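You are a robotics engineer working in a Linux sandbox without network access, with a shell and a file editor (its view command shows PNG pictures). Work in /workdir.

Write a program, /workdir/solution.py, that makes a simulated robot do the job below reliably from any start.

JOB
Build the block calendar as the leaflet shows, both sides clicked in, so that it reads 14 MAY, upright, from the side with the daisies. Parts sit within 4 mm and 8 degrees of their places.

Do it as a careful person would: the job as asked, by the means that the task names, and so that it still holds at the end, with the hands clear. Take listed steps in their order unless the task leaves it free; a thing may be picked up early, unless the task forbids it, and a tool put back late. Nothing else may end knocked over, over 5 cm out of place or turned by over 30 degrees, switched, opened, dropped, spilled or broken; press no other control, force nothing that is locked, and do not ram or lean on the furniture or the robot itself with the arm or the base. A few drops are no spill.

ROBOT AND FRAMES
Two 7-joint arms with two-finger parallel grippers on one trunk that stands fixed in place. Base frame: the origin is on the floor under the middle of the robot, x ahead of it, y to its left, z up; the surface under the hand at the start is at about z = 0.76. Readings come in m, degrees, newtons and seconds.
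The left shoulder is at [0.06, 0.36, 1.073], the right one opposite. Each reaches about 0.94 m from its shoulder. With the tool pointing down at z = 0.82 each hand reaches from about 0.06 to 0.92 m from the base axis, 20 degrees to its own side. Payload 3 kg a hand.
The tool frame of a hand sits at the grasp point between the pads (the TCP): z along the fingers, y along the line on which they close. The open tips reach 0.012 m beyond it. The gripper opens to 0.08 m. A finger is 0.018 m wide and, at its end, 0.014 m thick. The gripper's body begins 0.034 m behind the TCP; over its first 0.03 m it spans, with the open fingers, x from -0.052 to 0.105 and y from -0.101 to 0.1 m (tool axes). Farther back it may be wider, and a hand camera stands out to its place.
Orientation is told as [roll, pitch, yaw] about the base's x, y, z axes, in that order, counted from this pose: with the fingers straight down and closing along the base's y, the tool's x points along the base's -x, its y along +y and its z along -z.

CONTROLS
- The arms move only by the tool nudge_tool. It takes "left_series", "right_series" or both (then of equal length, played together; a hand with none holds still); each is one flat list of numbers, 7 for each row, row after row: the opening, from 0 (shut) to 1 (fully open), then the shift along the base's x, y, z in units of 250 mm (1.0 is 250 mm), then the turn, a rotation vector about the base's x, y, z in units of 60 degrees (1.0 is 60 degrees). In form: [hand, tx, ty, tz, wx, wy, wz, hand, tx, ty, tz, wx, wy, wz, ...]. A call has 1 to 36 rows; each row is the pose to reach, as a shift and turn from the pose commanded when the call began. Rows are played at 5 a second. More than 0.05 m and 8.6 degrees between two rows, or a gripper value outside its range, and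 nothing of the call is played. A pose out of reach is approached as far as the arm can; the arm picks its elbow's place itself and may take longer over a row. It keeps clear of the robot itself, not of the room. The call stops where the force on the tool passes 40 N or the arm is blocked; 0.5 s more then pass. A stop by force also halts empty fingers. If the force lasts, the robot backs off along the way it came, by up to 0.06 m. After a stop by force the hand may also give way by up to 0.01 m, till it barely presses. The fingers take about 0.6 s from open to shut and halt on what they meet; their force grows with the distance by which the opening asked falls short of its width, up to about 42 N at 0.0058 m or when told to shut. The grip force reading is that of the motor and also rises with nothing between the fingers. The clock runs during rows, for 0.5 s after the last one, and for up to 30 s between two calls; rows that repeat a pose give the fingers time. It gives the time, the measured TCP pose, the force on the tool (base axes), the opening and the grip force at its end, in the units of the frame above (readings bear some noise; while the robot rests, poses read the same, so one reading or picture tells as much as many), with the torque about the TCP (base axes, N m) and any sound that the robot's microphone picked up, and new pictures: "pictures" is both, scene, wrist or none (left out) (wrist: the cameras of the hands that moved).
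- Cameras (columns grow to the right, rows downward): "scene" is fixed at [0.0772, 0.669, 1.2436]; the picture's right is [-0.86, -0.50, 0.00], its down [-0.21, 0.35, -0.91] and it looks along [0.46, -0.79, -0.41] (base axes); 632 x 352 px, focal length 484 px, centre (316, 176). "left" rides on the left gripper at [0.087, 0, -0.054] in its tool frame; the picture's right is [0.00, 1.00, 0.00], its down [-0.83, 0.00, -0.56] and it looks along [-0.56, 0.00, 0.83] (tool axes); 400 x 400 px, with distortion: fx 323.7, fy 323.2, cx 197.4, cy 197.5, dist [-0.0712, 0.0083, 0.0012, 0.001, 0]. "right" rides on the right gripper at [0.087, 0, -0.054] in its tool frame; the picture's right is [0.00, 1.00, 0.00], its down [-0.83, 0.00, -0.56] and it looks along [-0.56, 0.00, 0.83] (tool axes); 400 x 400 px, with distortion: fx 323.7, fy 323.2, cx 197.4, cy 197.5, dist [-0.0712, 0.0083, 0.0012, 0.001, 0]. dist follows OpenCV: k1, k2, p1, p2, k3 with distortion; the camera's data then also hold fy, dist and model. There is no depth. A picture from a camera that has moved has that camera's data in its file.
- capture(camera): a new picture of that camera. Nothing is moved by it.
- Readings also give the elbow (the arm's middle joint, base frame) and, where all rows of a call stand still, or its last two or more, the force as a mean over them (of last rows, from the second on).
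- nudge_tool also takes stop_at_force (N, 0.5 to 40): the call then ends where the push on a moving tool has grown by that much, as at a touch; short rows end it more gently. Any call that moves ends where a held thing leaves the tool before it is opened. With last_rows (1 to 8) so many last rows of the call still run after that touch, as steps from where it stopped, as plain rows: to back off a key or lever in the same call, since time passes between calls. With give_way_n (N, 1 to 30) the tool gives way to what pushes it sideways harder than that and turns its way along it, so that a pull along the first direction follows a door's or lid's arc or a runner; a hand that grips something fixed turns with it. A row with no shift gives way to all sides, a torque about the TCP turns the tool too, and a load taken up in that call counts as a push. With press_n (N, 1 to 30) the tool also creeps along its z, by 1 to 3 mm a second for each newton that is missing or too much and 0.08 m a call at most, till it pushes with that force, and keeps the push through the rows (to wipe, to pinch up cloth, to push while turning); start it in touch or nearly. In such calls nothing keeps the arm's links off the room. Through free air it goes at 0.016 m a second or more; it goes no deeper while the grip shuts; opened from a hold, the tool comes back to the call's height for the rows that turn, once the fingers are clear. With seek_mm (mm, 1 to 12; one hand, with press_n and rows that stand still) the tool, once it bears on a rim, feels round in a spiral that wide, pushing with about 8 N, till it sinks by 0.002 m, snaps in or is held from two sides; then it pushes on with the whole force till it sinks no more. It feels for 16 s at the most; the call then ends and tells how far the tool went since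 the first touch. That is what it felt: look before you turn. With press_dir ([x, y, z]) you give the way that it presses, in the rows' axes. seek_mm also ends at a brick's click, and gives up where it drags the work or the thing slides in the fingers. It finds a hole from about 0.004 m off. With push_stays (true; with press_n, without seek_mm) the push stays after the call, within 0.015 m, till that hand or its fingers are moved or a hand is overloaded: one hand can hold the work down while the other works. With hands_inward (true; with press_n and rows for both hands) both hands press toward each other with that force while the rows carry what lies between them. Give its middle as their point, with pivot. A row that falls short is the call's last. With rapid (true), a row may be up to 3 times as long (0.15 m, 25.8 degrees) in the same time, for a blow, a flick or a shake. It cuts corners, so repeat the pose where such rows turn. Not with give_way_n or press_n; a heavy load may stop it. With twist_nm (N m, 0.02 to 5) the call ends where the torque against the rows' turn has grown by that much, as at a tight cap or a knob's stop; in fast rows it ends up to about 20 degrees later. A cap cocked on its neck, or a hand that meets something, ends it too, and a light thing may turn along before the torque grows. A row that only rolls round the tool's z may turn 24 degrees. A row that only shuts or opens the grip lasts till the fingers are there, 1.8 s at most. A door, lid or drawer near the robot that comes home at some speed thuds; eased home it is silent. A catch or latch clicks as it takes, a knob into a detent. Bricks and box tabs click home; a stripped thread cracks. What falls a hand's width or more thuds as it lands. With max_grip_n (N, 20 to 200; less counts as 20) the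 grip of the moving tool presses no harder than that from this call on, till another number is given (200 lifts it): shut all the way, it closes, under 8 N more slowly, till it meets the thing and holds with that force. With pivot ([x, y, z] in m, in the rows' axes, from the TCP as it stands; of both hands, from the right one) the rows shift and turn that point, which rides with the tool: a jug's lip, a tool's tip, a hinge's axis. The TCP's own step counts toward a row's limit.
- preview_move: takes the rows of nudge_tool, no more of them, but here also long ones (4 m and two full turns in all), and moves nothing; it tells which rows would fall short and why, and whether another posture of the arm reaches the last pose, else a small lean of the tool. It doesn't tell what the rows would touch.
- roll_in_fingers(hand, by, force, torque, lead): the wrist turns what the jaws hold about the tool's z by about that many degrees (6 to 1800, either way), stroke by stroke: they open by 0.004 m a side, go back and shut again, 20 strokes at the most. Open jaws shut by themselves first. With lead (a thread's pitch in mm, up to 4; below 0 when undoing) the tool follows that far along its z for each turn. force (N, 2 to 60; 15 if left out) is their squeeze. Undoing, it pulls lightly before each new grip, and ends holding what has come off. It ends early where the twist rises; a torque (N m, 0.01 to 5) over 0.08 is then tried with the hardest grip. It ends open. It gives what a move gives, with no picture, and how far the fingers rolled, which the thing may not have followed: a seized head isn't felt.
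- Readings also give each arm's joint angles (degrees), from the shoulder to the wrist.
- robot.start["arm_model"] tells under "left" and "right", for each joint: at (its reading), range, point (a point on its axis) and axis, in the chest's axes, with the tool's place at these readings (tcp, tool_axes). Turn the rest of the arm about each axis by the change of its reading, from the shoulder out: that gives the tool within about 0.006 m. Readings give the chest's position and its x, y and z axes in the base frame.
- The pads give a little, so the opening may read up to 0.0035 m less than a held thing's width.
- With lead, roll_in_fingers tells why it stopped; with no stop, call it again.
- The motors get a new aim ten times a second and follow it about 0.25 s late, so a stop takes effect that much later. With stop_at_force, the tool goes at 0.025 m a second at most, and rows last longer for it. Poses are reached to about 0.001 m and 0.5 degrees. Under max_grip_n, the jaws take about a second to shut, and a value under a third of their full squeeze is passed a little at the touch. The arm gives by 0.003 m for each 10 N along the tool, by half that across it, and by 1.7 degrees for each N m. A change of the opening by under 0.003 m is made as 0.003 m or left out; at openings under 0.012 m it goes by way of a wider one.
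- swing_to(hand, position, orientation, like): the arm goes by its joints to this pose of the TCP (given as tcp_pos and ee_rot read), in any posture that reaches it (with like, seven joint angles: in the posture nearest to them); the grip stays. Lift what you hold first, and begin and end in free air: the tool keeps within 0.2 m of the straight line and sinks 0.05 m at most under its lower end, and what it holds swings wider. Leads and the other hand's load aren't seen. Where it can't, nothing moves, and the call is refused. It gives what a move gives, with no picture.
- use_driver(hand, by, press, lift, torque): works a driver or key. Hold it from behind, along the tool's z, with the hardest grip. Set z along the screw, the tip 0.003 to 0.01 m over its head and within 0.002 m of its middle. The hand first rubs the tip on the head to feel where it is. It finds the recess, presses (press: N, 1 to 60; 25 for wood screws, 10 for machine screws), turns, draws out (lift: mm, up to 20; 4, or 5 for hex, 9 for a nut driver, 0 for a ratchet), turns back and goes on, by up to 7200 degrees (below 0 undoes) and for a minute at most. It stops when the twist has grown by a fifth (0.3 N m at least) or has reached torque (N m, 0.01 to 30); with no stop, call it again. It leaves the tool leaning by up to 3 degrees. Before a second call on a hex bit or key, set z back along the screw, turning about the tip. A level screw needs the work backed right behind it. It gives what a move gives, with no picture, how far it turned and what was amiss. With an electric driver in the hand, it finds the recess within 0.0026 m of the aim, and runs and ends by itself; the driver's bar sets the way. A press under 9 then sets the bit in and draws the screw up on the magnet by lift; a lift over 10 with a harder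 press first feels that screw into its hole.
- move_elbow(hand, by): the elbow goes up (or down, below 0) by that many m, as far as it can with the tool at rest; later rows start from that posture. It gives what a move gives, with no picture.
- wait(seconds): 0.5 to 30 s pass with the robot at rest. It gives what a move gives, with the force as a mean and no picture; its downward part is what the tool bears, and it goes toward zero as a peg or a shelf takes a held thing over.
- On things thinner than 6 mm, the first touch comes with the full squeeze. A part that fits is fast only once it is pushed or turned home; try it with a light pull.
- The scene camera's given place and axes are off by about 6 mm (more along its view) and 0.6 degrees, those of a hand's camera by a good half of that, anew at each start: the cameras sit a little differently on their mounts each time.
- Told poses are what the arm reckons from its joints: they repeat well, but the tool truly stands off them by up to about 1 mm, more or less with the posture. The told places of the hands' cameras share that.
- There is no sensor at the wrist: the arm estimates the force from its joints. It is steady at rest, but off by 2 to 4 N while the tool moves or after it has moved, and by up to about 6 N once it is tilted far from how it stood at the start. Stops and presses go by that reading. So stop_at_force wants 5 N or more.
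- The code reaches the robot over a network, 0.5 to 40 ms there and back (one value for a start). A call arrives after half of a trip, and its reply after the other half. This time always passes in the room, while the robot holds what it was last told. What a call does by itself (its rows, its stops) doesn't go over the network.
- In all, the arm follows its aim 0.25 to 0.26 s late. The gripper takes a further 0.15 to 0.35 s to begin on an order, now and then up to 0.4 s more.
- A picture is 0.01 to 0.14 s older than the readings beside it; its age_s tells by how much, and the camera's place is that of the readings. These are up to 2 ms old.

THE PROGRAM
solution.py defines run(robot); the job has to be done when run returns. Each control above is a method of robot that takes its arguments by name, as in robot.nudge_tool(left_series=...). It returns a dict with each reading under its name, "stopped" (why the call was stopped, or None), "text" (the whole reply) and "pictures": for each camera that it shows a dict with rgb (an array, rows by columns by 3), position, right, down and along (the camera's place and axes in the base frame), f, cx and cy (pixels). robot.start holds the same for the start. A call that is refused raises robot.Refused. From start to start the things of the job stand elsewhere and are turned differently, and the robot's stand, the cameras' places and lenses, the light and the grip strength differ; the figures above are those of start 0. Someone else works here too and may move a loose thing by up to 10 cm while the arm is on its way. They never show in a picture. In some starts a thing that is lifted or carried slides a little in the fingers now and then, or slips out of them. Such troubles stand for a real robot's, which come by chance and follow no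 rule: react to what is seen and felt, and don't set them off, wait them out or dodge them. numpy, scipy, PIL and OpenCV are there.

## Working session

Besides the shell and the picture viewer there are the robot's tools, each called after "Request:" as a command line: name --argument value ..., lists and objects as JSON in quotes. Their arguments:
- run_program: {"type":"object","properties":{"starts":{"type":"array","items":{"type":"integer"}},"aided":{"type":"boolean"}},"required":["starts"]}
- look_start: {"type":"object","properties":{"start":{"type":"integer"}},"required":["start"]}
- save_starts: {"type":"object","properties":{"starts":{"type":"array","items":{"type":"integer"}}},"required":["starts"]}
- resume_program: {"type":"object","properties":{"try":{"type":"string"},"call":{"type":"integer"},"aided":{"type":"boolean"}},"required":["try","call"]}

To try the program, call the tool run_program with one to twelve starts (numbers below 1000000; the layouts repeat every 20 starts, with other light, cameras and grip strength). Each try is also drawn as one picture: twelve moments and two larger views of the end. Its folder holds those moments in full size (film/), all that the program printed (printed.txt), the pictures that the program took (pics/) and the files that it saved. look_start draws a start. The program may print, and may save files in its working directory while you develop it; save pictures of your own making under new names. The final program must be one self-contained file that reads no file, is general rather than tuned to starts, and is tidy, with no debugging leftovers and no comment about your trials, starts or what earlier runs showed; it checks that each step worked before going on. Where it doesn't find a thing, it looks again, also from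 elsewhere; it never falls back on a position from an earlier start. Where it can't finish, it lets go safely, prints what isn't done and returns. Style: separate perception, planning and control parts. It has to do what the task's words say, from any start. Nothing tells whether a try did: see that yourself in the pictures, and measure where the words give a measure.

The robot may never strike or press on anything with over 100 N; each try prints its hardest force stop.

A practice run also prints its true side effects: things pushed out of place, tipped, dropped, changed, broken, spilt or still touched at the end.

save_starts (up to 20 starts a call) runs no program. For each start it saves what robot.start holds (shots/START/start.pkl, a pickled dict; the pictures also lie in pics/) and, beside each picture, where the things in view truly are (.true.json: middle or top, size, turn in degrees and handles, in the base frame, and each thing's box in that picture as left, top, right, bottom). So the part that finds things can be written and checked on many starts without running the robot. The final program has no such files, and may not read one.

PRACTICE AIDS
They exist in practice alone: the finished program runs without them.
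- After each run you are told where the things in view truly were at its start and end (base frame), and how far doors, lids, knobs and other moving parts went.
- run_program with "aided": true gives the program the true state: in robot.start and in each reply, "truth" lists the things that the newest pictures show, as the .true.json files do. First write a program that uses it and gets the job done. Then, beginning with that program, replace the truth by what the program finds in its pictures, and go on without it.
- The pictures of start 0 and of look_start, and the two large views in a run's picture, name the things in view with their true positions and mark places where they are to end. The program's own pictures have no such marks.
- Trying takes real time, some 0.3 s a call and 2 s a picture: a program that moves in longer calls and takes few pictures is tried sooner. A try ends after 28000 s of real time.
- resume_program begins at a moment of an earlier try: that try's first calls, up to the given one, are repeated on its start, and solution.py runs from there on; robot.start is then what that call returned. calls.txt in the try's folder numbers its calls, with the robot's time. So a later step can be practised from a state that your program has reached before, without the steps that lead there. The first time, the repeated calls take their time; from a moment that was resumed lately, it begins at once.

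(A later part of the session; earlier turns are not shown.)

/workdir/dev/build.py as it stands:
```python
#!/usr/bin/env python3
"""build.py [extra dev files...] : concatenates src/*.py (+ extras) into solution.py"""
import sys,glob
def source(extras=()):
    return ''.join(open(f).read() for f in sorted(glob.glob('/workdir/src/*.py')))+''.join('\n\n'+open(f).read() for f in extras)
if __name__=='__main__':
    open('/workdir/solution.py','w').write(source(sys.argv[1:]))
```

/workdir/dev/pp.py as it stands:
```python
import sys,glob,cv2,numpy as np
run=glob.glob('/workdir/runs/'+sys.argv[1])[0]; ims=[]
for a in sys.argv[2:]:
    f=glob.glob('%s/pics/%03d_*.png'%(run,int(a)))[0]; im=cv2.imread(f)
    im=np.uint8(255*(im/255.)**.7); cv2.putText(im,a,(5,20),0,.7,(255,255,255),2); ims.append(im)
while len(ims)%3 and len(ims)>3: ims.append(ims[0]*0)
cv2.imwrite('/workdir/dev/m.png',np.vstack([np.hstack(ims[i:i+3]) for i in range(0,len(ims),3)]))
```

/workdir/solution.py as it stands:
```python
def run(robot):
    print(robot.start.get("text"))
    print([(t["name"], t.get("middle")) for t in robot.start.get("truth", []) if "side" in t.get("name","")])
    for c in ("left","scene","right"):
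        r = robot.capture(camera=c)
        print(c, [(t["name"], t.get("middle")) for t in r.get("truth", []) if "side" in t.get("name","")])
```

```bash
cd /workdir && python3 dev/build.py && cmp solution.py /tmp/solution_051.py && echo restored; cat dev/lib.py dev/logrobot.py dev/sum.py | head -150; ls runs | sed 's/_start.*//' | uniq -c | tail -32 | tr '\n' ';'; grep -n "SQUEEZE\|^SLACK\|^HOVER\|^SAG" src/*.py
```

```text
restored
import sys,glob,pickle,json,time,os
sys.path.insert(0,'/workdir/dev')
for _f in sorted(glob.glob('/workdir/src/*.py')): exec(compile(open(_f).read(),_f,'exec'))
from mont import *
np.set_printoptions(precision=3,suppress=True,linewidth=160)
exec(open('/workdir/dev/logrobot.py').read())
def load_log(run):
    f=open(run+'/log.pkl','rb'); start=pickle.load(f); calls=[]
    try:
        while True: calls.append(pickle.load(f))
    except (EOFError,pickle.UnpicklingError): pass
    files={k:sorted(glob.glob('%s/pics/*_%s.png'%(run,k)),key=lambda f:int(os.path.basename(f).split('_')[0])) for k in('left','right','scene')}
    def fill(rep,n):
        for k,v in rep['pictures'].items(): v['file']=files[k].pop(0); v['rgb']=cv2.imread(v['file'])[:,:,::-1].copy()
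    fill(start,0)
    for name,n,k,rep in calls:
        if isinstance(rep,dict): fill(rep,n)
    return start,calls
def all_truth(n):
    d={}
    for f in glob.glob('/workdir/shots/%d/pics/*.true.json'%n):
        for t in json.load(open(f))['things']: d[(t['name'],tuple(t['centre']))]=t
    return list(d.values())
class Stub: pass
def load_collect(run):
    start,calls=load_log(run); r=Stub(); r.start=start; H={h:Hand(r,h) for h in('left','right')}
    pics=[('start',h,H[h].picture(start['pictures'][h])) for h in H]; truth={}
    for name,n,k,rep in [('',0,0,start)]+calls:
        if name=='capture': last=rep
        if name=='note': pics.append((k['tag'],k['hand'],H[k['hand']].picture(last['pictures'][k['hand']])))
        elif 'truth' in rep:
            for t in rep['truth']: truth[t['name'],round(t['centre'][1],2) if 'side' in t['name'] else 0]=t
    return H,pics,true_scene(list(truth.values())),truth
def fmt(tw): return ' '.join('%5.1f'%v for v in np.r_[tw[:3]*1000,np.degrees(tw[3:])])
def draw(pic,items,scale=2,g=.7):
    im=cv2.resize(gam(pic.rgb,g),None,fx=scale,fy=scale,interpolation=cv2.INTER_CUBIC)
    for shape,frame,*rest in items:
        E=apply(frame,shape.edges); t=np.linspace(0,1,25)[:,None]
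        P=(E[:,:1]+t*(E[:,1:]-E[:,:1])).reshape(-1,3)
        P=P[pic.shows(P,Boxes.union([shape.solids.moved(frame)]+rest))]
        for u in pic.project(P): cv2.circle(im,tuple(int(v) for v in (u+.5)*scale),0,(255,0,0),-1)
    return im
COLLECT=['runs/011_start0','runs/011_start12']+sorted(glob.glob('runs/012_start*'))

class EndOfLog(BaseException): pass
class Replay:
    """feeds a logged try back to the program; stops at call `until` or where the program does something else"""
    class Refused(Exception): pass
    def __init__(s,run,until=10**9,tol=.02):
        s.start,calls=load_log(run); s.calls=[c for c in calls if c[0]!='note']; s.n=0; s.t=0; s.until=until; s.truth=s.start.get('truth'); s.tol=tol
    def __getattr__(s,name):
        def call(**k):
            if s.n>=min(len(s.calls),s.until): raise EndOfLog('end at %d'%s.n)
            nm,n,kk,rep=s.calls[s.n]
            same=nm==name and set(kk)==set(k) and all(len(k[a])==len(kk[a]) and np.abs(np.array(k[a])-kk[a]).max()<s.tol for a in k if 'series' in a)
            if s.tol>9: same=nm==name
            if not same: raise EndOfLog('diverged at %d: %s'%(n,name))
            s.n+=1
            if isinstance(rep,str): raise s.Refused(rep)
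            s.t=rep.get('t',s.t); s.truth=rep.get('truth',s.truth); return rep
        return call
def replay(run_,until=10**9,trace=False,tol=.02):
    global BUILDER,ROBOT
    ROBOT=Replay(run_,until,tol)
    try:
        if trace: exec(open('/workdir/dev/trace.py').read(),globals()); run(ROBOT)
        else: BUILDER=Builder(ROBOT); BUILDER.build()
    except EndOfLog as e: print(str(e))
    return BUILDER

BYNAME={p.name:p for p in STEPS+[PLINTH]}
def moment(run,n):
    """scene before the observation at call n, hands, and a function that gives the picture of any call"""
    run=glob.glob('/workdir/runs/'+run)[0]; st,calls=load_log(run); f=open(run+'/scenes.pkl','rb'); best=None
    try:
        while True:
            s=pickle.load(f)
            if s[0]>n: break
            if best is None or s[0]>best[0]: best=s
    except EOFError: pass
    for q in sorted(glob.glob('/workdir/runs/*_'+run.split('_')[-1]+'/log.pkl'))[::-1]:
        if len(st['pictures'])<3:
            try: st=pickle.load(open(q,'rb'))
            except EOFError: pass
    r=Stub(); r.start=st; H=[Hand(r,h) for h in('left','right')]
    sc=Scene(best[1]); sc.poses={BYNAME[k]:v for k,v in best[2].items()}; sc.built=[BYNAME[k] for k in best[3]]; sc.read={BYNAME[k] for k in best[4]}; sc.gift_box=best[6]
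    def note(upto):
        for name,k,kw,rep in calls:
            if k<=upto and isinstance(rep,dict) and 'left_tcp_pos' in rep:
                for h in H: h._note(rep); h.aim=h.tool
    for h,c,l in zip(H,best[5],best[7]): h.mount.correction=c; h.mount.slack=1.5*MM; h.load=l and Load(BYNAME[l[0]],l[1],l[2])
    def pic(k):
        note(k); rep=[c for c in calls if c[1]==k and c[0]=='capture'][0][3]; name=list(rep['pictures'])[0]
        p=H[name=='right'].picture(rep['pictures'][name]); p.truth={t['name']:t for t in rep.get('truth',[])}; note(n); return p
    note(n); return sc,H,pic
import pickle as _pickle, time as _time
class LogRobot:
    """dev only: records every call so that a try can be replayed offline"""
    def __init__(s,robot):
        s.r=robot; s.start=robot.start; s.Refused=robot.Refused; s.f=open('log.pkl','wb'); s.n=0; s.truth=robot.start.get('truth'); s.t=0
        _pickle.dump(s.strip(robot.start),s.f)
    def strip(s,rep):
        rep=dict(rep)
        rep['pictures']={k:{a:b for a,b in v.items() if a!='rgb'} for k,v in (rep.get('pictures') or {}).items()}
        return rep
    def note(s,**k): _pickle.dump(('note',s.n,k,None),s.f); s.f.flush()
    def __getattr__(s,name):
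        def call(**k):
            s.n+=1
            try: rep=getattr(s.r,name)(**k)
            except s.Refused as e:
                print('REFUSED',s.n,name,e); _pickle.dump((name,s.n,k,str(e)),s.f); raise
            s.truth=rep.get('truth',s.truth); s.t=rep.get('t',s.t)
            _pickle.dump((name,s.n,k,s.strip(rep)),s.f); s.f.flush()
            return rep
        return call
NAMES={'green month bar':GREEN_BAR,'orange month bar':ORANGE_BAR,'yellow month bar':YELLOW_BAR,'pink date cube':PINK_CUBE,'blue date cube':BLUE_CUBE,'calendar roof':ROOF,'calendar plinth':PLINTH}
def true_scene(truth):
    b=([t for t in truth if t['name']=='teal work board']+[dict(centre=np.array(t['centre'])-[.032,0,0],yaw=-90) for t in truth if t['name']=='calendar plinth']+[dict(centre=np.array(t['centre'])-[.07,.177,0],yaw=-90) for t in sorted(truth,key=lambda t:t['centre'][1]) if t['name']=='calendar side'])[0]
    sc=Scene(pose((*b['centre'][:2],.766),turn(EZ,b['yaw'])))
    sc.poses[PLINTH]=pose(sc.board[:3,3]+[.032,0,.016],turn(EZ,-90))
    sides=sorted([t for t in truth if t['name']=='calendar side'],key=lambda t:t['centre'][1])
    for p,t in zip((RIGHT_SIDE,LEFT_SIDE),sides): sc.poses[p]=pose(np.array(t['centre'])-[0,0,.0013],turn(EZ,t['yaw']))
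    for t in truth:
        if t['name'] in NAMES:
            p=NAMES[t['name']]; sc.poses[p]=pose(np.array(t['centre'])+[0,0,.002*(p is PLINTH)],turn(EZ,t['yaw']))
    return sc
def tilt(frame): return np.degrees(np.arccos(min(np.abs(frame[2, :3]).max(), 1.0)))
"""sum.py GLOB: setbacks and the end state (from the truth of the last pictures)"""
import sys,glob,re,pickle,os,itertools,numpy as np
for run in sorted((r for r in glob.glob('/workdir/runs/'+sys.argv[1]) if os.path.exists(r+'/trace.txt')),key=os.path.getmtime):
    ev=[]
    for l in open(run+'/trace.txt'):
        n=int(re.match(r'\[(\d+)',l)[1])
        if 'CHAOS' in l: ev.append((n,'*'))
        elif '>>' in l and 'is in its' not in l and 'reads 14' not in l:
            t=l.split('>> ')[1].strip().replace('Trying again: ','').replace('the ','').replace(' slipped out of fingers',' slip').rstrip('.')
            ev.append((n,t))
    txt=''
    for t,g in itertools.groupby(ev,key=lambda e:e[1]):
        g=list(g); txt+='*' if t=='*' else '%d %s%s; '%(g[0][0],t,' x%d'%len(g) if len(g)>1 else '')
    f=open(run+'/log.pkl','rb'); pickle.load(f); tr={}; last=0
    try:
        while True:
            name,n,k,rep=pickle.load(f); last=n
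            if name=='capture' and isinstance(rep,dict):
                for t in rep.get('truth',[]): tr[t['name'] if 'side' not in t['name'] else (t['name'],n,t['centre'][1])]=(n,t)
    except EOFError: pass
    out=''
    if 'calendar plinth' in tr:
      3 022;      1 023;      6 024;      1 025;      6 026;      6 027;      4 028;      6 029;      1 030;      1 031;      1 032;      6 033;      1 034;      1 035;      1 036;      1 037;     10 038;     12 039;     10 040;     12 041;      1 042;      1 043;     12 044;      1 045;      1 046;     12 047;     10 048;     10 049;     12 050;     12 051;      1 052;      1 053;src/34_plan_grasp.py:3:HOVER = 60 * MM
src/34_plan_grasp.py:4:SLACK = 4 * MM
src/34_plan_grasp.py:5:SAG = 16 * MM
src/34_plan_grasp.py:6:SQUEEZE = 10 * MM
src/60_job.py:135:        hand.set_gap(width - SQUEEZE if width > 3 * SQUEEZE else 0)
```

```bash
cd /workdir && cat src/34_plan_grasp.py
```

```text
HOVER = 60 * MM
SLACK = 4 * MM
SAG = 16 * MM
SQUEEZE = 10 * MM

Transfer = collections.namedtuple("Transfer", "hand grasp width target final")


class Grasps:
    """The ways to hold a shape: tool poses in its frame, with their widths and drawbacks."""

    LEANS = (0, 8, -8, 15, -15, 22, -22, 30, -30, 37, -37, 44, -44, 51, -51)
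    OFFSETS = np.array([0, 4, -4, 8, -8, 16, -16, 26, -26, 36, -36, 46, -46]) * MM
    TAB_OFFSETS = np.array([39, -39]) * MM

    def __init__(self, shape):
        found = []
        for axes in right_angle_turns():
            corners = shape.corners @ axes
            room = max(np.ptp(corners[:, 0]) / 2 - 10 * MM, 4.5 * MM)
            if shape is SIDE and axes[1, 1] and axes[2, 0]:
                room = shape.half[2] - 10 * MM
                found += self._entering(corners[8:], axes, self.TAB_OFFSETS, self.LEANS[:5])
            found += self._entering(corners, axes, self.OFFSETS[np.abs(self.OFFSETS) < room],
                                    self.LEANS)
        tools, widths, costs = (np.array(field) for field in zip(*found))
        clear = HAND_BODY.clearance(tools, shape.blocks) > 3 * MM
        self.tools, self.widths, self.costs = tools[clear], widths[clear], costs[clear]
        self.symmetries = np.array(shape.symmetries)
        twins = (self.symmetries[:, None] @ self.tools).reshape(len(self.symmetries), -1, 16)
        self.twins = KDTree(self.tools.reshape(-1, 16)).query(twins)[1]

    @staticmethod
    def _entering(corners, axes, offsets, leans):
        """The grasps that close along the axes' y and come in along their z."""
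        length, width, depth = np.ptp(corners, axis=0)
        if width > WIDEST_GAP - 3 * MM:
            return
        full = min(depth - 2.5 * MM, 0.42 * depth + 4.5 * MM)
        for bite, lean, offset in itertools.product(
                (full, 0.7 * full) if full > 9 * MM else (full,), leans, offsets):
            sine, cosine = np.sin(np.radians(lean)), np.cos(np.radians(lean))
            tip = max(12 * cosine + 6 * abs(sine), 10 * cosine + 9 * abs(sine)) * MM
            touch = max(FINGER_REACH - bite / 2, 2 * MM)
            position = (offset - touch * sine, 0, corners[:, 2].min() + bite - tip)
            area = min(bite, 19 * MM) * min(length / 2 + 6 * MM - abs(offset), length, 18 * MM)
            cost = (150 * MM ** 2 / area + abs(offset) / (16 * MM) + abs(lean) / 100
                    + 0.3 * (bite < full) + 1.5 * (width > WIDEST_GAP - 10 * MM))
            yield pose(axes @ position, axes @ turn(EY, lean)), width, cost

    def costs_at(self, frames, hands, obstacles):
        """The cost of each grasp, by frame, hand and grasp; infinite where it won't do."""
        tools = np.asarray(frames)[:, None] @ self.tools
        costs = np.full((len(frames), len(hands), len(self.tools)), np.inf, np.float32)
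        upright = (tools[..., 2, 2] < -0.4) & (np.abs(tools[..., 2, 1]) < 0.65)
        for width in np.unique(self.widths):
            at, grasp = np.nonzero(upright & (self.widths == width))
            costs[at, :, grasp] = approach_costs(tools[at, grasp], width + SLACK, hands, obstacles)
        return costs

    def any_way_round(self, frames, hands, obstacles):
        """The frames in all turns that keep the shape, and the grasps' costs at those."""
        costs = np.concatenate([self.costs_at([frame], hands, obstacles) for frame in frames])
        return ((np.asarray(frames)[:, None] @ self.symmetries).reshape(-1, 4, 4),
                costs[:, :, self.twins].swapaxes(1, 2).reshape(-1, *costs.shape[1:]))


@functools.lru_cache
def grasps_of(shape):
    return Grasps(shape)


def grasp_costs(part, scene, hands, obstacles):
    """What it costs to take the part where it is, by hand and grasp."""
    grasps = grasps_of(part.shape)
    return grasps.costs_at([scene.poses[part]], hands, obstacles)[0] + grasps.costs


def way_in(tools):
    """The poses by which a tool comes to its place: first along the fingers, then straight down."""
    poses = np.repeat(np.asarray(tools)[None], 5, axis=0)
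    for frames, share in zip(poses, (0.75, 0.75, 0.5, 0.25, 0)):
        frames[..., 2, 3] += share * HOVER
    poses[0, ..., :3, 3] -= 0.25 * HOVER * poses[0, ..., :3, 2]
    return poses


def approach_costs(tools, gap, hands, obstacles):
    """What it costs each hand to come down to each tool pose with the fingers that far apart."""
    costs = np.full((len(tools), len(hands)), np.inf)
    fingers, index = finger_boxes(gap), np.arange(len(tools))
    space = np.full(len(tools), Boxes.FAR)
    for stage in way_in(tools)[::-1]:
        raised = stage[index]
        space[index] = np.minimum(space[index], HAND_BODY.clearance(raised, obstacles))
        index = index[(space[index] > 3 * MM) & (fingers.clearance(raised, obstacles) > 1.1 * MM)]
    tools = tools[index]
    room = np.column_stack([hand.kinematics.room(tools) for hand in hands])
    cramped = finger_boxes(gap + 6 * MM).clearance(tools, obstacles) < 1.1 * MM
    shared = cramped + (lean_of(tools) / 30) ** 2 + ((12 - space[index] / MM).clip(0) / 5) ** 2
    costs[index] = np.where(room > 0, shared[:, None] + ((20 - room).clip(0) / 12) ** 2, np.inf)
    return costs


def fits(hand, tool, gap, obstacles):
    """Tells whether the hand can still come to that pose, with less to spare than is planned."""
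    return (hand.kinematics.room(tool)[0] > -4
            and HAND_BODY.clearance(tool, obstacles)[0] > 1.5 * MM
            and finger_boxes(gap).clearance(tool, obstacles)[0] > 0)


def widest_gap(tool, width, obstacles):
    """An opening with good room round a part that the hand can come down with, or None."""
    way = way_in(tool)[1:]
    if HAND_BODY.clearance(way, obstacles).min() > 1.5 * MM:
        for extra, margin in ((16, 1.5), (10, 1.5), (7, 1.0), (4, 0.3)):
            gap = min(width + extra * MM, WIDEST_GAP)
            if finger_boxes(gap).clearance(way, obstacles).min() > margin * MM:
                return gap
    return None


def lift_over(part, target, things):
    """How high above the target the part is clear of everything, even if it sags in the grip."""
    lifts = np.arange(24, 100, 2) * MM
    space = part.shape.blocks.clearance([shifted(target, lift * EZ) for lift in lifts], things)
    return lifts[np.argmax((space > 5 * MM) | (lifts == lifts[-1]))] + SAG


def plan_put_down(hand, scene, count=3):
    """The best poses in which the hand can set down what it holds, as it holds it.

    Where none can be reached in which the part would stay, it may also tip over.
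    """
    part, held = hand.load.part, scene.poses[hand.load.part][:3, :3]
    steady = [rest @ same for rest in staging_poses(part, scene) for same in part.shape.symmetries]
    rests = np.array(steady + [
        part.shape.resting(turn(EZ, angle) @ held, *spot[:2], scene.floor)
        for spot in free_spots(part, scene, 4) for angle in range(0, 360, 45)]).reshape(-1, 4, 4)
    tools = rests @ inverse(hand.load.pose)
    costs = (approach_costs(tools, hand.load.width + SLACK, [hand], scene.obstacles([part]))[:, 0]
             + effort(hand, tools) / 5 + 20 * (np.arange(len(rests)) >= len(steady)))
    return rests[[index for index in np.argsort(costs)[:count] if np.isfinite(costs[index])]]


def free_spots(part, scene, count):
    """Points on the board, apart from each other, with room for the part to be set down."""
    grid = [(x, y, 0) for x in range(-250, 251, 20) for y in range(-80, 61, 20)]
    points = apply(scene.board, np.array(grid) * MM)
    taken = Boxes.union([scene.things([part]), PUSH_LANE.moved(scene.poses[PLINTH])])
    space = taken.distances(points + 10 * MM * EZ).min(1) - part.shape.radius
    near = (scene.poses[part] + scene.poses[PLINTH])[:3, 3] / 2
    merit = np.minimum(space, 0.04) - 0.08 * np.linalg.norm(points - near, axis=1)
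    spots = []
    for point in points[np.argsort(-merit)][space[np.argsort(-merit)] > 8 * MM]:
        if len(spots) < count and all(np.linalg.norm(point - spot) > 0.075 for spot in spots):
            spots.append(point)
    return spots


def staging_poses(part, scene):
    """Poses for the part to rest in between two grasps; a side may also stand in the rack."""
    shape = part.shape
    poses = [shape.resting(turn(EZ, angle) @ shape.stance, *spot[:2], scene.floor)
             for spot in free_spots(part, scene, 4) for angle in range(0, shape.period, 30)]
    if shape is SIDE:
        others = [frame[:3, 3] for other, frame in scene.poses.items() if other is not part]
        poses += [seat for seat in scene.rack @ np.array(RACK_SEATS)
                  if np.linalg.norm(others - seat[:3, 3], axis=1).min() > 0.03]
    return poses


def tipped(part, frame, floor):
    """Poses on an edge from which the part tips into that pose when it is let go."""
    half, rotation, (x, y) = part.shape.half, frame[:3, :3], frame[:2, 3]
    angle = 70 if part.shape in (SIDE, SLAB) else 20
    return [part.shape.resting(turn(rotation[:, axis], sign * angle) @ rotation, x, y, floor)
            for axis in range(3) for sign in (-1, 1)
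            if abs(rotation[2, axis]) < 0.1 and half[axis] == half.max()]


class TransferPlanner:
    """Finds the next move of a part toward its place: straight there or by way of the board.

    mishaps: (hand, tool pose) of earlier grasps that went wrong; others are preferred, and a
    spot where that happened three times is given up
    """

    REGRASP = 4.0

    def __init__(self, part, scene, hands, mishaps=()):
        self.part, self.scene, self.hands, self.grasps = part, scene, hands, grasps_of(part.shape)
        self.obstacles = Boxes.union([scene.obstacles([part]), scene.calendar_before(part)])
        self.take = grasp_costs(part, scene, hands, scene.obstacles([part]))
        tools, failures = scene.poses[part] @ self.grasps.tools, 0
        for hand, tool in mishaps:
            alike = np.linalg.norm(tools[:, :3, :3] - tool[:3, :3], axis=(1, 2)) < 0.5
            self.take[hands.index(hand), alike] += 1.0
            failures += ((np.linalg.norm(tools[:, :3, 3] - tool[:3, 3], axis=1) < 7 * MM)
                         & (np.abs(tools[:, :3, 1] @ tool[:3, 1]) > 0.9))
        self.take += np.where(failures < 3, failures, np.inf)
        self.targets = scene.set_downs(part)
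        later = STEPS[STEPS.index(part):]
        in_calendar = [other for other in later if other in scene.poses
                       and scene.over_plinth(scene.poses[other][:3, 3])]
        self.put = self.grasps.costs_at(self.targets, hands, Boxes.union(
            [scene.obstacles([part] + in_calendar), scene.calendar_before(part)]))

    def onward(self):
        """The transfers that lead toward the part's place, the best one first."""
        if not np.isfinite(self.take).any() or not np.isfinite(self.put).any():
            return []
        found = self._ranked(self.take + self.put, self.targets, True)
        if not found or found[0][0] > self.take.min() + self.put.min() + self.REGRASP + 1.5:
            found += self._by_the_board(False)
        if min(found, key=lambda pair: pair[0], default=[np.inf])[0] > 14:
            found += self._by_the_board(True)
        return [transfer for _, transfer in sorted(found, key=lambda pair: pair[0])]

    def aside(self):
        """The transfers to a spot from which the part can be fetched when its turn comes."""
        return [transfer for _, transfer in self._by_the_board(False, 50.0)]

    def _ranked(self, costs, targets, final, count=40):
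        """The cheapest (cost, transfer) pairs from costs by target, hand and grasp."""
        order, ranked = np.argpartition(costs, count, axis=None)[:count], []
        for at, arm, index in zip(*np.unravel_index(order, costs.shape)):
            hand, grasp = self.hands[arm], self.grasps.tools[index]
            if np.isfinite(costs[at, arm, index]):
                tools = np.array([hand.aim, self.scene.poses[self.part] @ grasp,
                                  targets[at] @ grasp])
                turning = np.abs(np.diff(hand.kinematics.wrist_yaw(tools))) @ (0.03, 0.12)
                ranked.append((costs[at, arm, index] + turning, Transfer(
                    hand, grasp, self.grasps.widths[index], targets[at], final)))
        return sorted(ranked, key=lambda pair: pair[0])

    def _by_the_board(self, tipping, dead_end=np.inf):
        """Works back from the place, grasp by grasp, through the poses the part can rest in."""
        rests = staging_poses(self.part, self.scene)
        if not rests:
            return []
        edges = [(edge, index) for index, rest in enumerate(rests[:len(rests) // 2])
                 for edge in tipped(self.part, rest, self.scene.floor) if tipping]
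        releases, costs = self.grasps.any_way_round(
            rests + [edge for edge, _ in edges], self.hands, self.obstacles)
        turns = len(self.grasps.symmetries)
        settles = np.add.outer(np.array([*range(len(rests)), *(index for _, index in edges)])
                               * turns, np.arange(turns)).ravel()
        at_rest, to_go = costs[:len(rests) * turns], self.put.min(0)
        for _ in range(5):
            onward = np.minimum((at_rest + (self.grasps.costs + to_go)).min((1, 2)), dead_end)
            through = costs + np.float32(onward[settles, None, None] + self.REGRASP)
            to_go = np.minimum(to_go, through.min(0))
        return self._ranked(np.float32(self.take) + through, releases, False)


def in_the_way(part, scene, hands):
    """A part to be set aside before this one is fitted, or None.

    That is one that lies in the calendar too early, one that the growing calendar would hem
    in, or one that keeps the hands from taking this part or from pushing or sliding it.
    """
    def cost_now(taken, *without):
        return grasp_costs(taken, scene, hands, scene.obstacles([taken, *without])).min()

    later = [other for other in STEPS[STEPS.index(part) + 1:] if other in scene.poses]
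    for other in reversed(later):
        if scene.over_plinth(scene.poses[other][:3, 3]) and other not in scene.built:
            return other
    for other in later:
        if other not in scene.built and other.shape is not SIDE:
            turn_come = Boxes.union([scene.obstacles(STEPS[:STEPS.index(other) + 1]),
                                     scene.calendar_before(other)])
            then = grasp_costs(other, scene, hands, turn_come).min()
            if then > 5 and cost_now(other) < then - 2:
                return other
    if next_stroke(part, scene) is not None:
        lane = PUSH_LANE.moved(scene.poses[PLINTH])
        for other in reversed(later):
            if other.shape.blocks.clearance(scene.poses[other], lane)[0] < 0:
                return other
    if np.isinf(cost_now(part)):
        room = part.shape.blocks.moved(scene.poses[part])
        for other in [other for other in later if other.shape is not SIDE]:
            if (np.isfinite(cost_now(part, other))
                    or other.shape.blocks.clearance(scene.poses[other], room)[0] < 6 * MM):
                return other
    return None


# A stroke runs along the y of its start; the fingers' tips pass just above that line.
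Stroke = collections.namedtuple("Stroke", "start length result")
Push = collections.namedtuple("Push", "cost hand gap start end result")


class AskewBar:
    """A bar's ends in the calendar's axes, mirrored so that its right end is the one ahead.

    leading, trailing: how far each end's back corner is behind the sides' front edges
    play: how far the leading end is from the side next to it
    """

    def __init__(self, part, frame, scene):
        local = inverse(scene.poses[PLINTH]) @ frame
        yaw = twist_between(part.nearest_variant(part.place, local), local)[5]
        self.lead, self.yaw = (1 if yaw > 0 else -1), abs(yaw)
        self.x, self.y, self.z = local[:3, 3] * (self.lead, 1, 1)
        corners = BAR.half[:2] * [(-1, 1), (1, 1), (1, -1)]
        turned = corners @ turn(EZ, np.degrees(self.yaw))[:2, :2].T
        trailing, back, front = turned + (self.x, self.y)
        self.trailing_corner = trailing
        self.leading, self.trailing = back[1] - ENTRANCE, trailing[1] - ENTRANCE
        self.play = HALF_WAY_ACROSS - front[0] + max(ENTRANCE - front[1], 0) * np.tan(self.yaw)


def way_down(part, target, lift, scene, final):
    """The steps by which a part comes down: how far to the calendar's right and how high.

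    In the calendar, bars and cubes are brought up against a side, which then guides them.
    """
    top, bottom = lift - 3 * MM, -0.5 * MM
    if final and part.shape is BAR:
        bar = AskewBar(part, target, scene)
        clear, against, height = 0, (bar.play + 1 * MM) * bar.lead, 1.5 * MM
    elif final and part.shape is CUBE:
        outward = np.sign(part.place[0, 3])
        clear, against, height = -2.5 * MM * outward, 1.5 * MM * outward, 44 * MM
    else:
        return [(0, top), (0, bottom)]
    return [(clear, top), (clear, height), (against, height), (against, bottom)]


def next_stroke(part, scene):
    """The push that takes a bar on the plinth toward its place, or None if there is none.

    A bar that would catch on a side is first pushed sideways.
    """
    plinth, frame = scene.poses[PLINTH], scene.poses[part]
    if part.shape is not BAR or np.degrees(np.hypot(*scene.misplacement(part)[3:5])) > 5:
        return None
    bar = AskewBar(part, frame, scene)
    if (abs(bar.z - BAR.half[2]) > 2 * MM or abs(bar.x) > 12 * MM or np.degrees(bar.yaw) > 40
            or bar.leading < 1.5 * MM or bar.y > part.place[1, 3]):
        return None
    if bar.trailing > 1.5 * MM or bar.play < 1.5 * MM:
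        y = bar.y - BAR.half[1] / np.cos(bar.yaw) - 12 * MM * np.tan(bar.yaw) - 3 * MM
        return Stroke(plinth @ pose((bar.lead * bar.x, y, 0)),
                      part.place[1, 3] - BAR.half[1] + 0.6 * MM - y,
                      part.nearest_variant(scene.place(part), frame))
    x, y = bar.trailing_corner
    start = pose((bar.lead * (x - 3 * MM), min(y - 6 * MM, ENTRANCE - 12 * MM), 0),
                 turn(EZ, -90 * bar.lead))
    slant = max(y - start[1, 3] - 8 * MM, 0) * np.tan(bar.yaw)
    return Stroke(plinth @ start, bar.play + slant + 4.5 * MM,
                  shifted(frame, (bar.play + slant) * (plinth @ start)[:3, 1]))


def loosening_strokes(part, scene):
    """The strokes along its axes and all round that slide a part; it may graze things then."""
    shape, frame, obstacles = part.shape, scene.poses[part], scene.obstacles([part])
    outline = apply(frame, np.linspace(*shape.edges.swapaxes(0, 1), 15).reshape(-1, 3))
    axes = [axis for axis in frame[:3, :3].T if abs(axis[2]) < 0.7]
    others = [turn(EZ, angle) @ scene.board[:3, 0] for angle in range(0, 180, 30)]
    axes += [axis for axis in others if np.abs(axes @ axis).max() < 0.98]

    def space(frame):
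        return shape.solids.clearance(shifted(frame, 1.5 * MM * EZ), obstacles)[0]

    for way in [sign * axis for axis in axes for sign in (1, -1)]:
        middle, starts = pose(frame[:3, 3], turn(EZ, heading(way) - 90)), []
        x, y, z = apply(inverse(middle), outline).T
        for aside in (0, 0.55 * x.min(), 0.55 * x.max()):
            met = np.abs(x - aside) < FINGER_THICKNESS
            rear = y[met].min()
            heights = z[met & (y < rear + 5 * MM)]
            starts.append(middle @ pose((aside, rear - 3 * MM,
                                         max(heights.min(), heights.max() - 16 * MM))))
        for length in np.array([15, 30, 50, 75, 105]) * MM:
            moved = shifted(frame, length * middle[:3, 1])
            if (space(moved) < min(space(frame), 0) - 2 * MM - 0.15 * length
                    or scene.on_board(moved[:3, 3]) != scene.on_board(frame[:3, 3])):
                break
            level = scene.settled(part, moved)
            yield from (Stroke(start, length + 3 * MM, level if space(level) > 0 else moved)
                        for start in starts)


def pushes(part, stroke, gap, tools, scene, hands):
    """The pushes that make the stroke, from tool poses in the frame of its start."""
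    starts, body = stroke.start @ tools, part.shape.blocks.moved(scene.poses[part])
    starts = starts[hand_boxes(gap).clearance(starts, body) > 0]
    way, costs = stroke.length * stroke.start[:3, 1], np.zeros((len(starts), len(hands)))
    for share in (0, 1, 0.5):
        costs = np.maximum(costs, approach_costs(pose(share * way) @ starts, gap, hands,
                                                 scene.obstacles([part])))
        starts, costs = (field[np.isfinite(costs).any(1)] for field in (starts, costs))
    costs += (lean_of(starts) / 20 + np.array([effort(hand, starts) for hand in hands]) / 20).T
    return [Push(costs[index, arm], hands[arm], gap, starts[index], shifted(starts[index], way),
                 stroke.result) for index, arm in np.argwhere(np.isfinite(costs))]


def pushing_tools(gap):
    """Tool poses with the fingers' tips just behind and above the start of a stroke."""
    tools = []
    for yaw, lean in itertools.product((0, 180), Grasps.LEANS[:13]):
        tool = tool_pose(15.5 * MM * EZ, yaw, lean)
        tool[1, 3] = -gap / 2 - FINGER_THICKNESS
        tools.append(shifted(tool, -7 * MM * tool[:3, 2] * (1, 1, 0)))
    return np.array(tools)


def poking_tools():
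    """Tool poses, turned all ways, with the shut fingers behind and above the start of a stroke."""
    tips = np.array(list(itertools.product((-8, 8), (-14, 14), (-4, 11)))) * MM
    tools = []
    for angles in itertools.product(range(0, 360, 30), range(-45, 46, 15), (0, 18, -18)):
        tool = tool_pose((0, 0, 0), *angles)
        x, y, z = apply(tool, tips).T
        low = z < z.min() + 16 * MM
        tools.append(shifted(tool, (-x[low].mean(), -y[low].max(), 3 * MM - z.min())))
    return np.array(tools)


def cheapest(options):
    return min(options, key=lambda option: option.cost, default=None)


def plan_push(part, scene, hands):
    """The best way to make a bar's next stroke with the back of a finger, or None."""
    stroke = next_stroke(part, scene)
    return stroke and cheapest(
        push for gap in (0.03, 0.05, 0.065, 0.08)
        for push in pushes(part, stroke, gap, pushing_tools(gap), scene, hands))


def plan_loosening(part, scene, hands, earlier):
    """The best push that slides a hemmed-in part toward where a hand can take it, or None.

    earlier: the pushes made so far; others are preferred
    """
    grasps, tools, options = grasps_of(part.shape), poking_tools(), []
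    spots = np.reshape(free_spots(part, scene, 4), (-1, 3))

    def to_go(frame):
        return np.linalg.norm(spots - frame[:3, 3], axis=1).min(initial=1.0)

    for stroke in loosening_strokes(part, scene):
        push = cheapest(pushes(part, stroke, 0, tools, scene, hands))
        if push is None:
            continue
        take = grasps.costs_at([stroke.result], hands, scene.obstacles([part])) + grasps.costs
        if np.isfinite(take).any() or to_go(stroke.result) < to_go(scene.poses[part]) - 5 * MM:
            off_middle = abs(apply(inverse(stroke.start), stroke.result[:3, 3])[0])
            repeats = sum(distance_and_angle(push.start, old.start)[0] < 7 * MM for old in earlier)
            lengths = stroke.length + 2 * to_go(stroke.result) + 5 * off_middle
            options.append(push._replace(
                cost=push.cost + min(take.min(), 20) + 20 * repeats + lengths / 0.04))
    return cheapest(options)
```

```bash
cd /workdir && ls runs/051_start176/pics | grep png | sort -n | tr '\n' ' '; echo; awk 'NR>125 && NR<215' runs/051_start176/calls.txt | tr '\n' ';'
```

```text
000_left.png 000_right.png 000_scene.png 002_left.png 004_right.png 008_left.png 010_left.png 013_left.png 015_left.png 018_left.png 020_left.png 023_left.png 025_left.png 028_left.png 034_right.png 036_right.png 039_right.png 041_right.png 044_right.png 046_right.png 049_right.png 051_right.png 054_right.png 057_right.png 063_left.png 073_left.png 084_left.png 086_left.png 089_left.png 098_left.png 109_left.png 111_left.png 114_left.png 123_left.png 132_left.png 135_left.png 146_left.png 148_left.png 151_left.png 154_right.png 168_right.png 170_right.png 172_right.png 181_right.png 189_right.png 191_right.png 202_right.png 204_right.png 207_right.png 217_right.png 224_right.png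 226_right.png 237_right.png 239_right.png 242_right.png 244_right.png 246_right.png 247_right.png 248_right.png 249_right.png 251_right.png 252_right.png 253_right.png 257_left.png 259_left.png 267_left.png 275_left.png 277_left.png 280_right.png 289_right.png 296_right.png 299_right.png 301_right.png 309_right.png 317_right.png 319_right.png 
126 251.7 s capture;127 253.5 s nudge_tool;128 254.4 s nudge_tool;129 258.1 s nudge_tool;130 259.3 s nudge_tool;131 260.2 s nudge_tool;132 262.4 s nudge_tool;133 264.5 s nudge_tool;134 267.1 s nudge_tool;135 268.4 s nudge_tool;136 269.4 s nudge_tool;137 270.9 s nudge_tool;138 271.0 s capture;139 274.6 s nudge_tool;140 274.6 s capture;141 280.4 s nudge_tool;142 280.4 s capture;143 282.0 s nudge_tool;144 282.9 s nudge_tool;145 286.6 s nudge_tool;146 287.8 s nudge_tool;147 288.7 s nudge_tool;148 290.9 s nudge_tool;149 295.0 s nudge_tool;150 295.1 s capture;151 301.0 s nudge_tool;152 302.2 s nudge_tool;153 303.1 s nudge_tool;154 306.1 s nudge_tool;155 307.4 s nudge_tool;156 308.3 s nudge_tool;157 308.4 s capture;158 310.5 s nudge_tool;159 310.5 s capture;160 312.1 s nudge_tool;161 313.1 s nudge_tool;162 316.8 s nudge_tool;163 320.4 s nudge_tool;164 321.5 s nudge_tool;165 324.4 s nudge_tool;166 325.6 s nudge_tool;167 326.5 s nudge_tool;168 330.9 s nudge_tool;169 331.0 s capture;170 334.1 s nudge_tool;171 334.2 s capture;172 338.4 s nudge_tool;173 338.4 s capture;174 339.9 s nudge_tool;175 340.9 s nudge_tool;176 344.6 s nudge_tool;177 345.7 s nudge_tool;178 346.7 s nudge_tool;179 348.8 s nudge_tool;180 356.6 s nudge_tool;181 357.5 s nudge_tool;182 357.6 s capture;183 364.1 s nudge_tool;184 365.3 s nudge_tool;185 366.2 s nudge_tool;186 369.1 s nudge_tool;187 370.9 s nudge_tool;188 371.8 s nudge_tool;189 371.9 s capture;190 373.9 s nudge_tool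;191 374.0 s capture;192 375.3 s nudge_tool;193 376.2 s nudge_tool;194 380.2 s nudge_tool;195 382.7 s nudge_tool;196 383.8 s nudge_tool;197 386.8 s nudge_tool;198 387.9 s nudge_tool;199 388.9 s nudge_tool;200 391.0 s nudge_tool;201 391.0 s capture;202 395.2 s nudge_tool;203 395.2 s capture;204 399.6 s nudge_tool;205 399.6 s capture;206 402.4 s nudge_tool;207 402.4 s capture;208 406.8 s nudge_tool;209 406.8 s capture;210 412.5 s capture;211 418.4 s capture;212 425.1 s capture;213 430.9 s capture;214 437.1 s capture;
```

```bash
cd /workdir && python3 dev/pp.py 051_start176 239 242 244 246 253 257 259 267 275
```

```text
(no output)
```

View /workdir/dev/m.png

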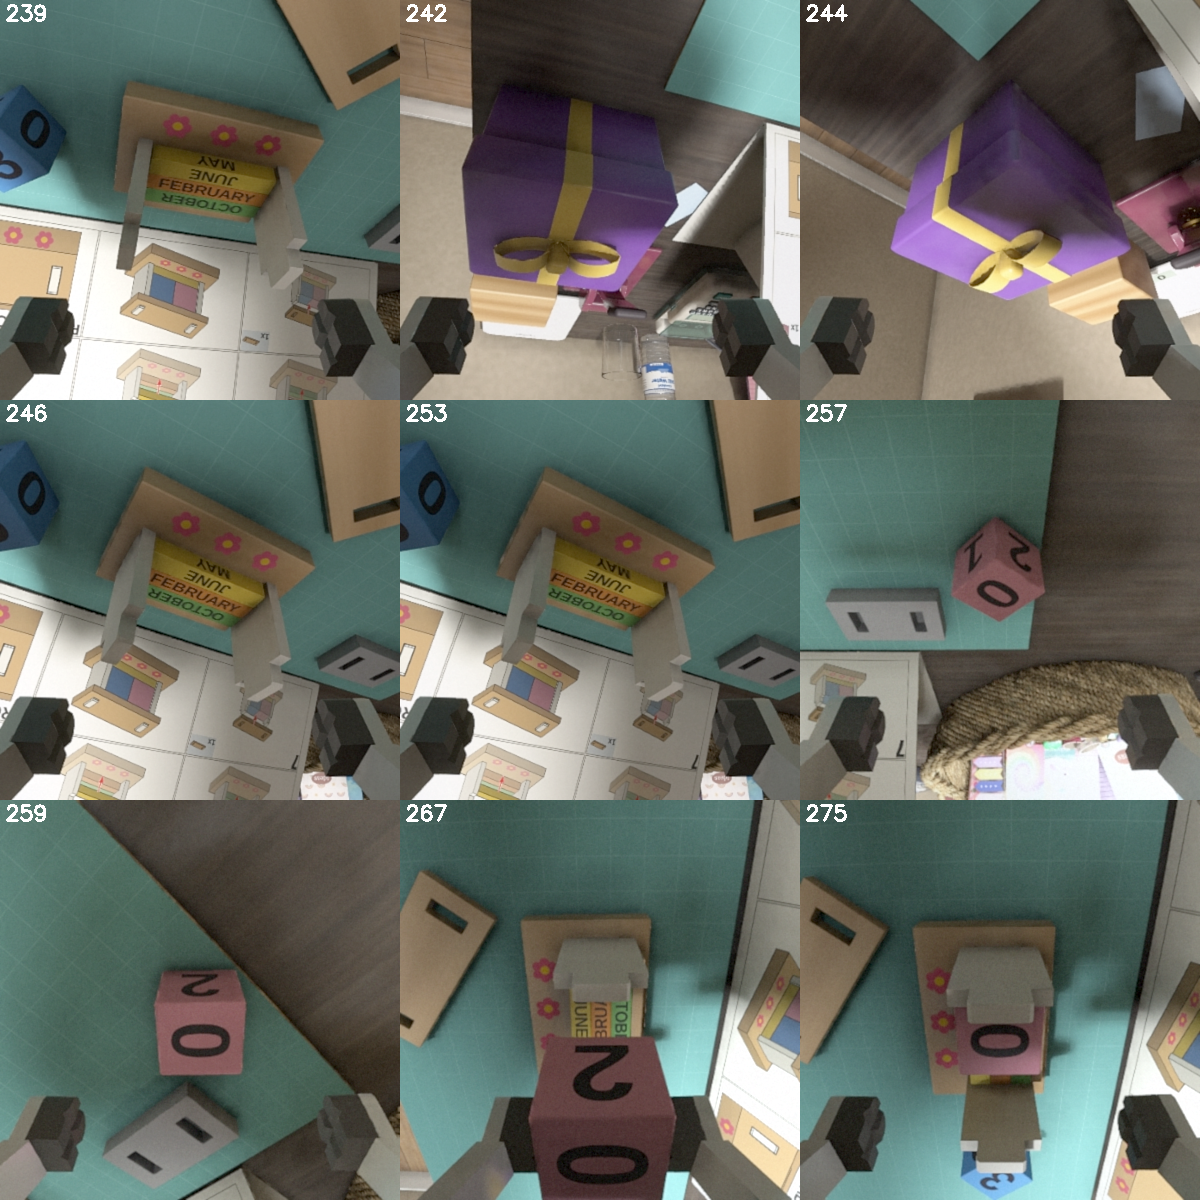

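```bash
cd /workdir && cat > dev/slips.py <<'E'
import glob,pickle,os,re,numpy as np
for run in sorted(glob.glob('/workdir/runs/0[2-9]*')):
    if not os.path.exists(run+'/log.pkl') or not os.path.exists(run+'/printed.txt'): continue
    f=open(run+'/log.pkl','rb')
    try: pickle.load(f)
    except EOFError: continue
    calls=[]
    try:
        while True: calls.append(pickle.load(f))
    except Exception: pass
    calls=[c for c in calls if isinstance(c[3],dict)]
    tr=open(run+'/trace.txt').read() if os.path.exists(run+'/trace.txt') else ''
    for i,(name,n,k,rep) in enumerate(calls):
        if rep.get('stopped') and 'left the tool' in str(rep['stopped']):
            h='left' if 'left_series' in k else 'right'
            prev=[c[3] for c in calls[:i] if h+'_grasp_force' in c[3]][-1]
            m=[x for x in re.finditer(r'\[(\d+)[^\n]*the (\w+ ?\w*) slipped',tr) if 0<=int(x[1])-n<6]
            part=m[0][2] if m else '?'
            key={'right side':'side','left side':'side'}.get(part,part).split()[0]
            p=np.array(rep[h+'_tcp_pos']); end=None
            for c in calls[i+1:i+60]:
                if c[0]=='capture':
                    ts=[t for t in c[3].get('truth',[]) if key in t['name'] and ('month' in t['name'] or 'date' in t['name'] or 'calendar' in t['name'])]
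                    if key=='side': ts=[t for t in ts if t['centre'][2]<.805 or t['centre'][2]>.815]
                    if ts: end=np.array(ts[0]['centre']); break
            print(run[-14:].split('/')[-1],n,part,'grip',prev[h+'_grasp_force'],'z %.3f'%p[2],'rot',np.round(rep[h+'_ee_rot']),'d',None if end is None else np.round((end-p)[:2]*1000), rep.get('heard'))
E
python3 dev/slips.py | tail -90
```

```text
020_start2 116 green bar grip 43.4 z 0.804 rot [ 0. -8. 90.] d [-1.  2.] None
022_start19 231 pink cube grip 34.8 z 0.872 rot [ -0.  15. -90.] d [ 2. -3.] None
022_start2 260 roof grip 43.3 z 0.899 rot [ 0.  0. 61.] d [ -8. -26.] thud
022_start2 272 roof grip 43.2 z 0.804 rot [ 0. -0. 52.] d [-0. -0.] None
024_start0 119 left side grip 41.7 z 0.859 rot [0. 0. 1.] d [14. 38.] None
024_start18 258 blue cube grip 30.1 z 0.908 rot [ 0.  8. -0.] d [83. -3.] None
026_start5 199 pink cube grip 24.6 z 0.885 rot [  0.   8. -12.] d [62. -1.] None
026_start5 270 roof grip 25.3 z 0.804 rot [ -0.   0. -88.] d [-0. -0.] None
026_start7 196 yellow bar grip 36.2 z 0.858 rot [  0.  -8. -60.] d [13.  4.] None
026_start7 307 roof grip 36.0 z 0.804 rot [ 0.  0. 59.] d [ 0. -1.] None
026_start7 323 roof grip 35.8 z 0.875 rot [  0.   0. -90.] d [1. 7.] None
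027_start11 238 pink cube grip 35.9 z 0.890 rot [-0.  8. 60.] d [25. 12.] None
027_start11 293 roof grip 36.4 z 0.819 rot [ -0. -15.  90.] d [-0. 14.] None
027_start9 79 left side grip 39.2 z 0.876 rot [ 0.  0. -0.] d [9. 1.] None
027_start9 183 orange bar grip 38.9 z 0.815 rot [  0.  -8. -90.] d [0. 1.] None
027_start9 287 blue cube grip 38.6 z 0.826 rot [0. 0. 6.] d [ 1. -3.] None
028_start11 80 left side grip 36.4 z 0.869 rot [ 0.  0. -0.] d None None
028_start11 324 pink cube grip 35.9 z 0.899 rot [ 0.  8. 60.] d [-35. -21.] None
028_start5 131 left side grip 25.1 z 0.873 rot [-0. -0.  0.] d [ -29. -179.] None
028_start5 191 green bar grip 24.8 z 0.885 rot [ 0. -8. 38.] d [2. 0.] None
028_start5 206 green bar grip 24.7 z 0.887 rot [-0. -8. 26.] d [-0. -3.] thud
028_start5 286 yellow bar grip 25.1 z 0.874 rot [-0. -8. 60.] d [0. 1.] None
028_start7 159 orange bar grip 35.7 z 0.855 rot [ 0. -8.  4.] d [1. 1.] None
029_start23 155 left side grip 26.8 z 0.837 rot [-0. 37. 88.] d [ -1. -35.] None
029_start24 358 roof grip 30.3 z 0.820 rot [ 0. -8. 90.] d [-1. 29.] None
029_start28 436 roof grip 30.7 z 0.908 rot [ 0. -0. 90.] d [-1.  0.] None
031_start23 72 left side grip 26.8 z 0.817 rot [  0.  51. 180.] d [20. -1.] None
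033_start22 139 green bar grip 25.9 z 0.819 rot [  0.  -8. -84.] d [ 1. -0.] None
038_start43 238 pink cube grip 35.3 z 0.927 rot [ -0.   8. -16.] d [ 51. -63.] thud
038_start44 55 right side grip 43.9 z 0.874 rot [ 0. -8. -0.] d [-109. -195.] None
038_start44 83 right side grip 44.6 z 0.890 rot [  -0.   15. -177.] d [-80.  21.] None
038_start44 371 roof grip 43.6 z 0.907 rot [ -0. -15.  90.] d [  8. -18.] None
038_start50 265 roof grip 36.9 z 0.916 rot [ 0.  0. 99.] d [-11. -19.] thud
039_start57 220 blue cube grip 23.8 z 0.933 rot [  0.   8. -43.] d [-7. 96.] thud
039_start57 256 blue cube grip 23.7 z 0.934 rot [  0.  28. 138.] d [ 15. 141.] thud
039_start57 273 blue cube grip 24.4 z 0.861 rot [ -0.  -0. -37.] d [-4. 45.] None
040_start45 249 roof grip 28.5 z 0.820 rot [  0.   0. -88.] d [ 1. -1.] None
040_start63 212 pink cube grip 44.3 z 0.835 rot [ -1.  -6. -48.] d [-15.  -1.] None
040_start79 98 green bar grip 31.5 z 0.815 rot [ 0. -8. 66.] d [-0.  1.] None
041_start62 78 left side grip 39.2 z 0.875 rot [0. 0. 0.] d [38.  3.] None
041_start67 133 orange bar grip 22.2 z 0.905 rot [ 0. -8.  3.] d [-0.  6.] None
041_start78 280 roof grip 37.5 z 0.907 rot [  0.  -0. -28.] d [ 0. -1.] None
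044_start80 357 blue cube grip 31.2 z 0.832 rot [-6. -2. 52.] d [3. 0.] None
044_start81 244 blue cube grip 37.0 z 0.934 rot [-0.  8. 49.] d [39.  9.] thud
044_start85 234 blue cube grip 30.9 z 0.832 rot [  0.  -8. -15.] d [3. 0.] None
044_start88 119 left side grip 27.9 z 0.874 rot [ -0. -15.   0.] d [ -31. -182.] None
044_start89 257 blue cube grip 29.6 z 0.835 rot [0. 0. 6.] d [-1. 17.] None
044_start89 271 blue cube grip 29.9 z 0.835 rot [-0.  0. 30.] d [14. -9.] None
046_start90 35 left side grip 30.0 z 0.875 rot [-0.  0. -1.] d [-62.  15.] None
048_start122 122 green bar grip 36.5 z 0.886 rot [-0. -8. 91.] d [-6.  8.] thud
048_start125 271 blue cube grip 36.4 z 0.934 rot [  0.  15. -77.] d [-20. 212.] thud
049_start132 294 roof grip 32.5 z 0.805 rot [  0.  -0. -82.] d [-0. -1.] None
049_start135 149 left side grip 42.1 z 0.899 rot [ 0. -0.  0.] d [ 8. 34.] None
049_start135 441 roof grip 38.6 z 0.821 rot [  0. -15.  90.] d [ 1. 18.] None
049_start135 453 roof grip 37.5 z 0.820 rot [ -0.  22. -90.] d [ 1. 11.] None
049_start135 469 ? grip 39.8 z 0.953 rot [  0. -12. -90.] d None thud
049_start136 146 left side grip 24.4 z 0.832 rot [  0. -30. -95.] d [1. 2.] None
049_start136 176 left side grip 24.2 z 0.874 rot [  0. -30.  -0.] d [10. -0.] None
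050_start140 270 blue cube grip 33.7 z 0.928 rot [ -2.  -4. -32.] d [-73. -28.] thud
050_start144 56 right side grip 43.0 z 0.901 rot [ 0. -8.  0.] d [-83.  31.] None
050_start144 208 yellow bar grip 43.0 z 0.836 rot [-0. -8.  1.] d [-4.  8.] None
050_start145 59 right side grip 29.2 z 0.873 rot [0. 0. 0.] d [ -29. -219.] None
050_start145 230 pink cube grip 29.0 z 0.928 rot [  0.   8. -16.] d [-5. 29.] thud
050_start147 220 pink cube grip 42.5 z 0.928 rot [  0.  -8. -10.] d [-2. -5.] thud
050_start148 82 right side grip 26.8 z 0.864 rot [ -0. -30.  -1.] d [47.  0.] None
050_start148 255 yellow bar grip 26.8 z 0.911 rot [  0.  -8. 118.] d [ -6. -23.] thud
```

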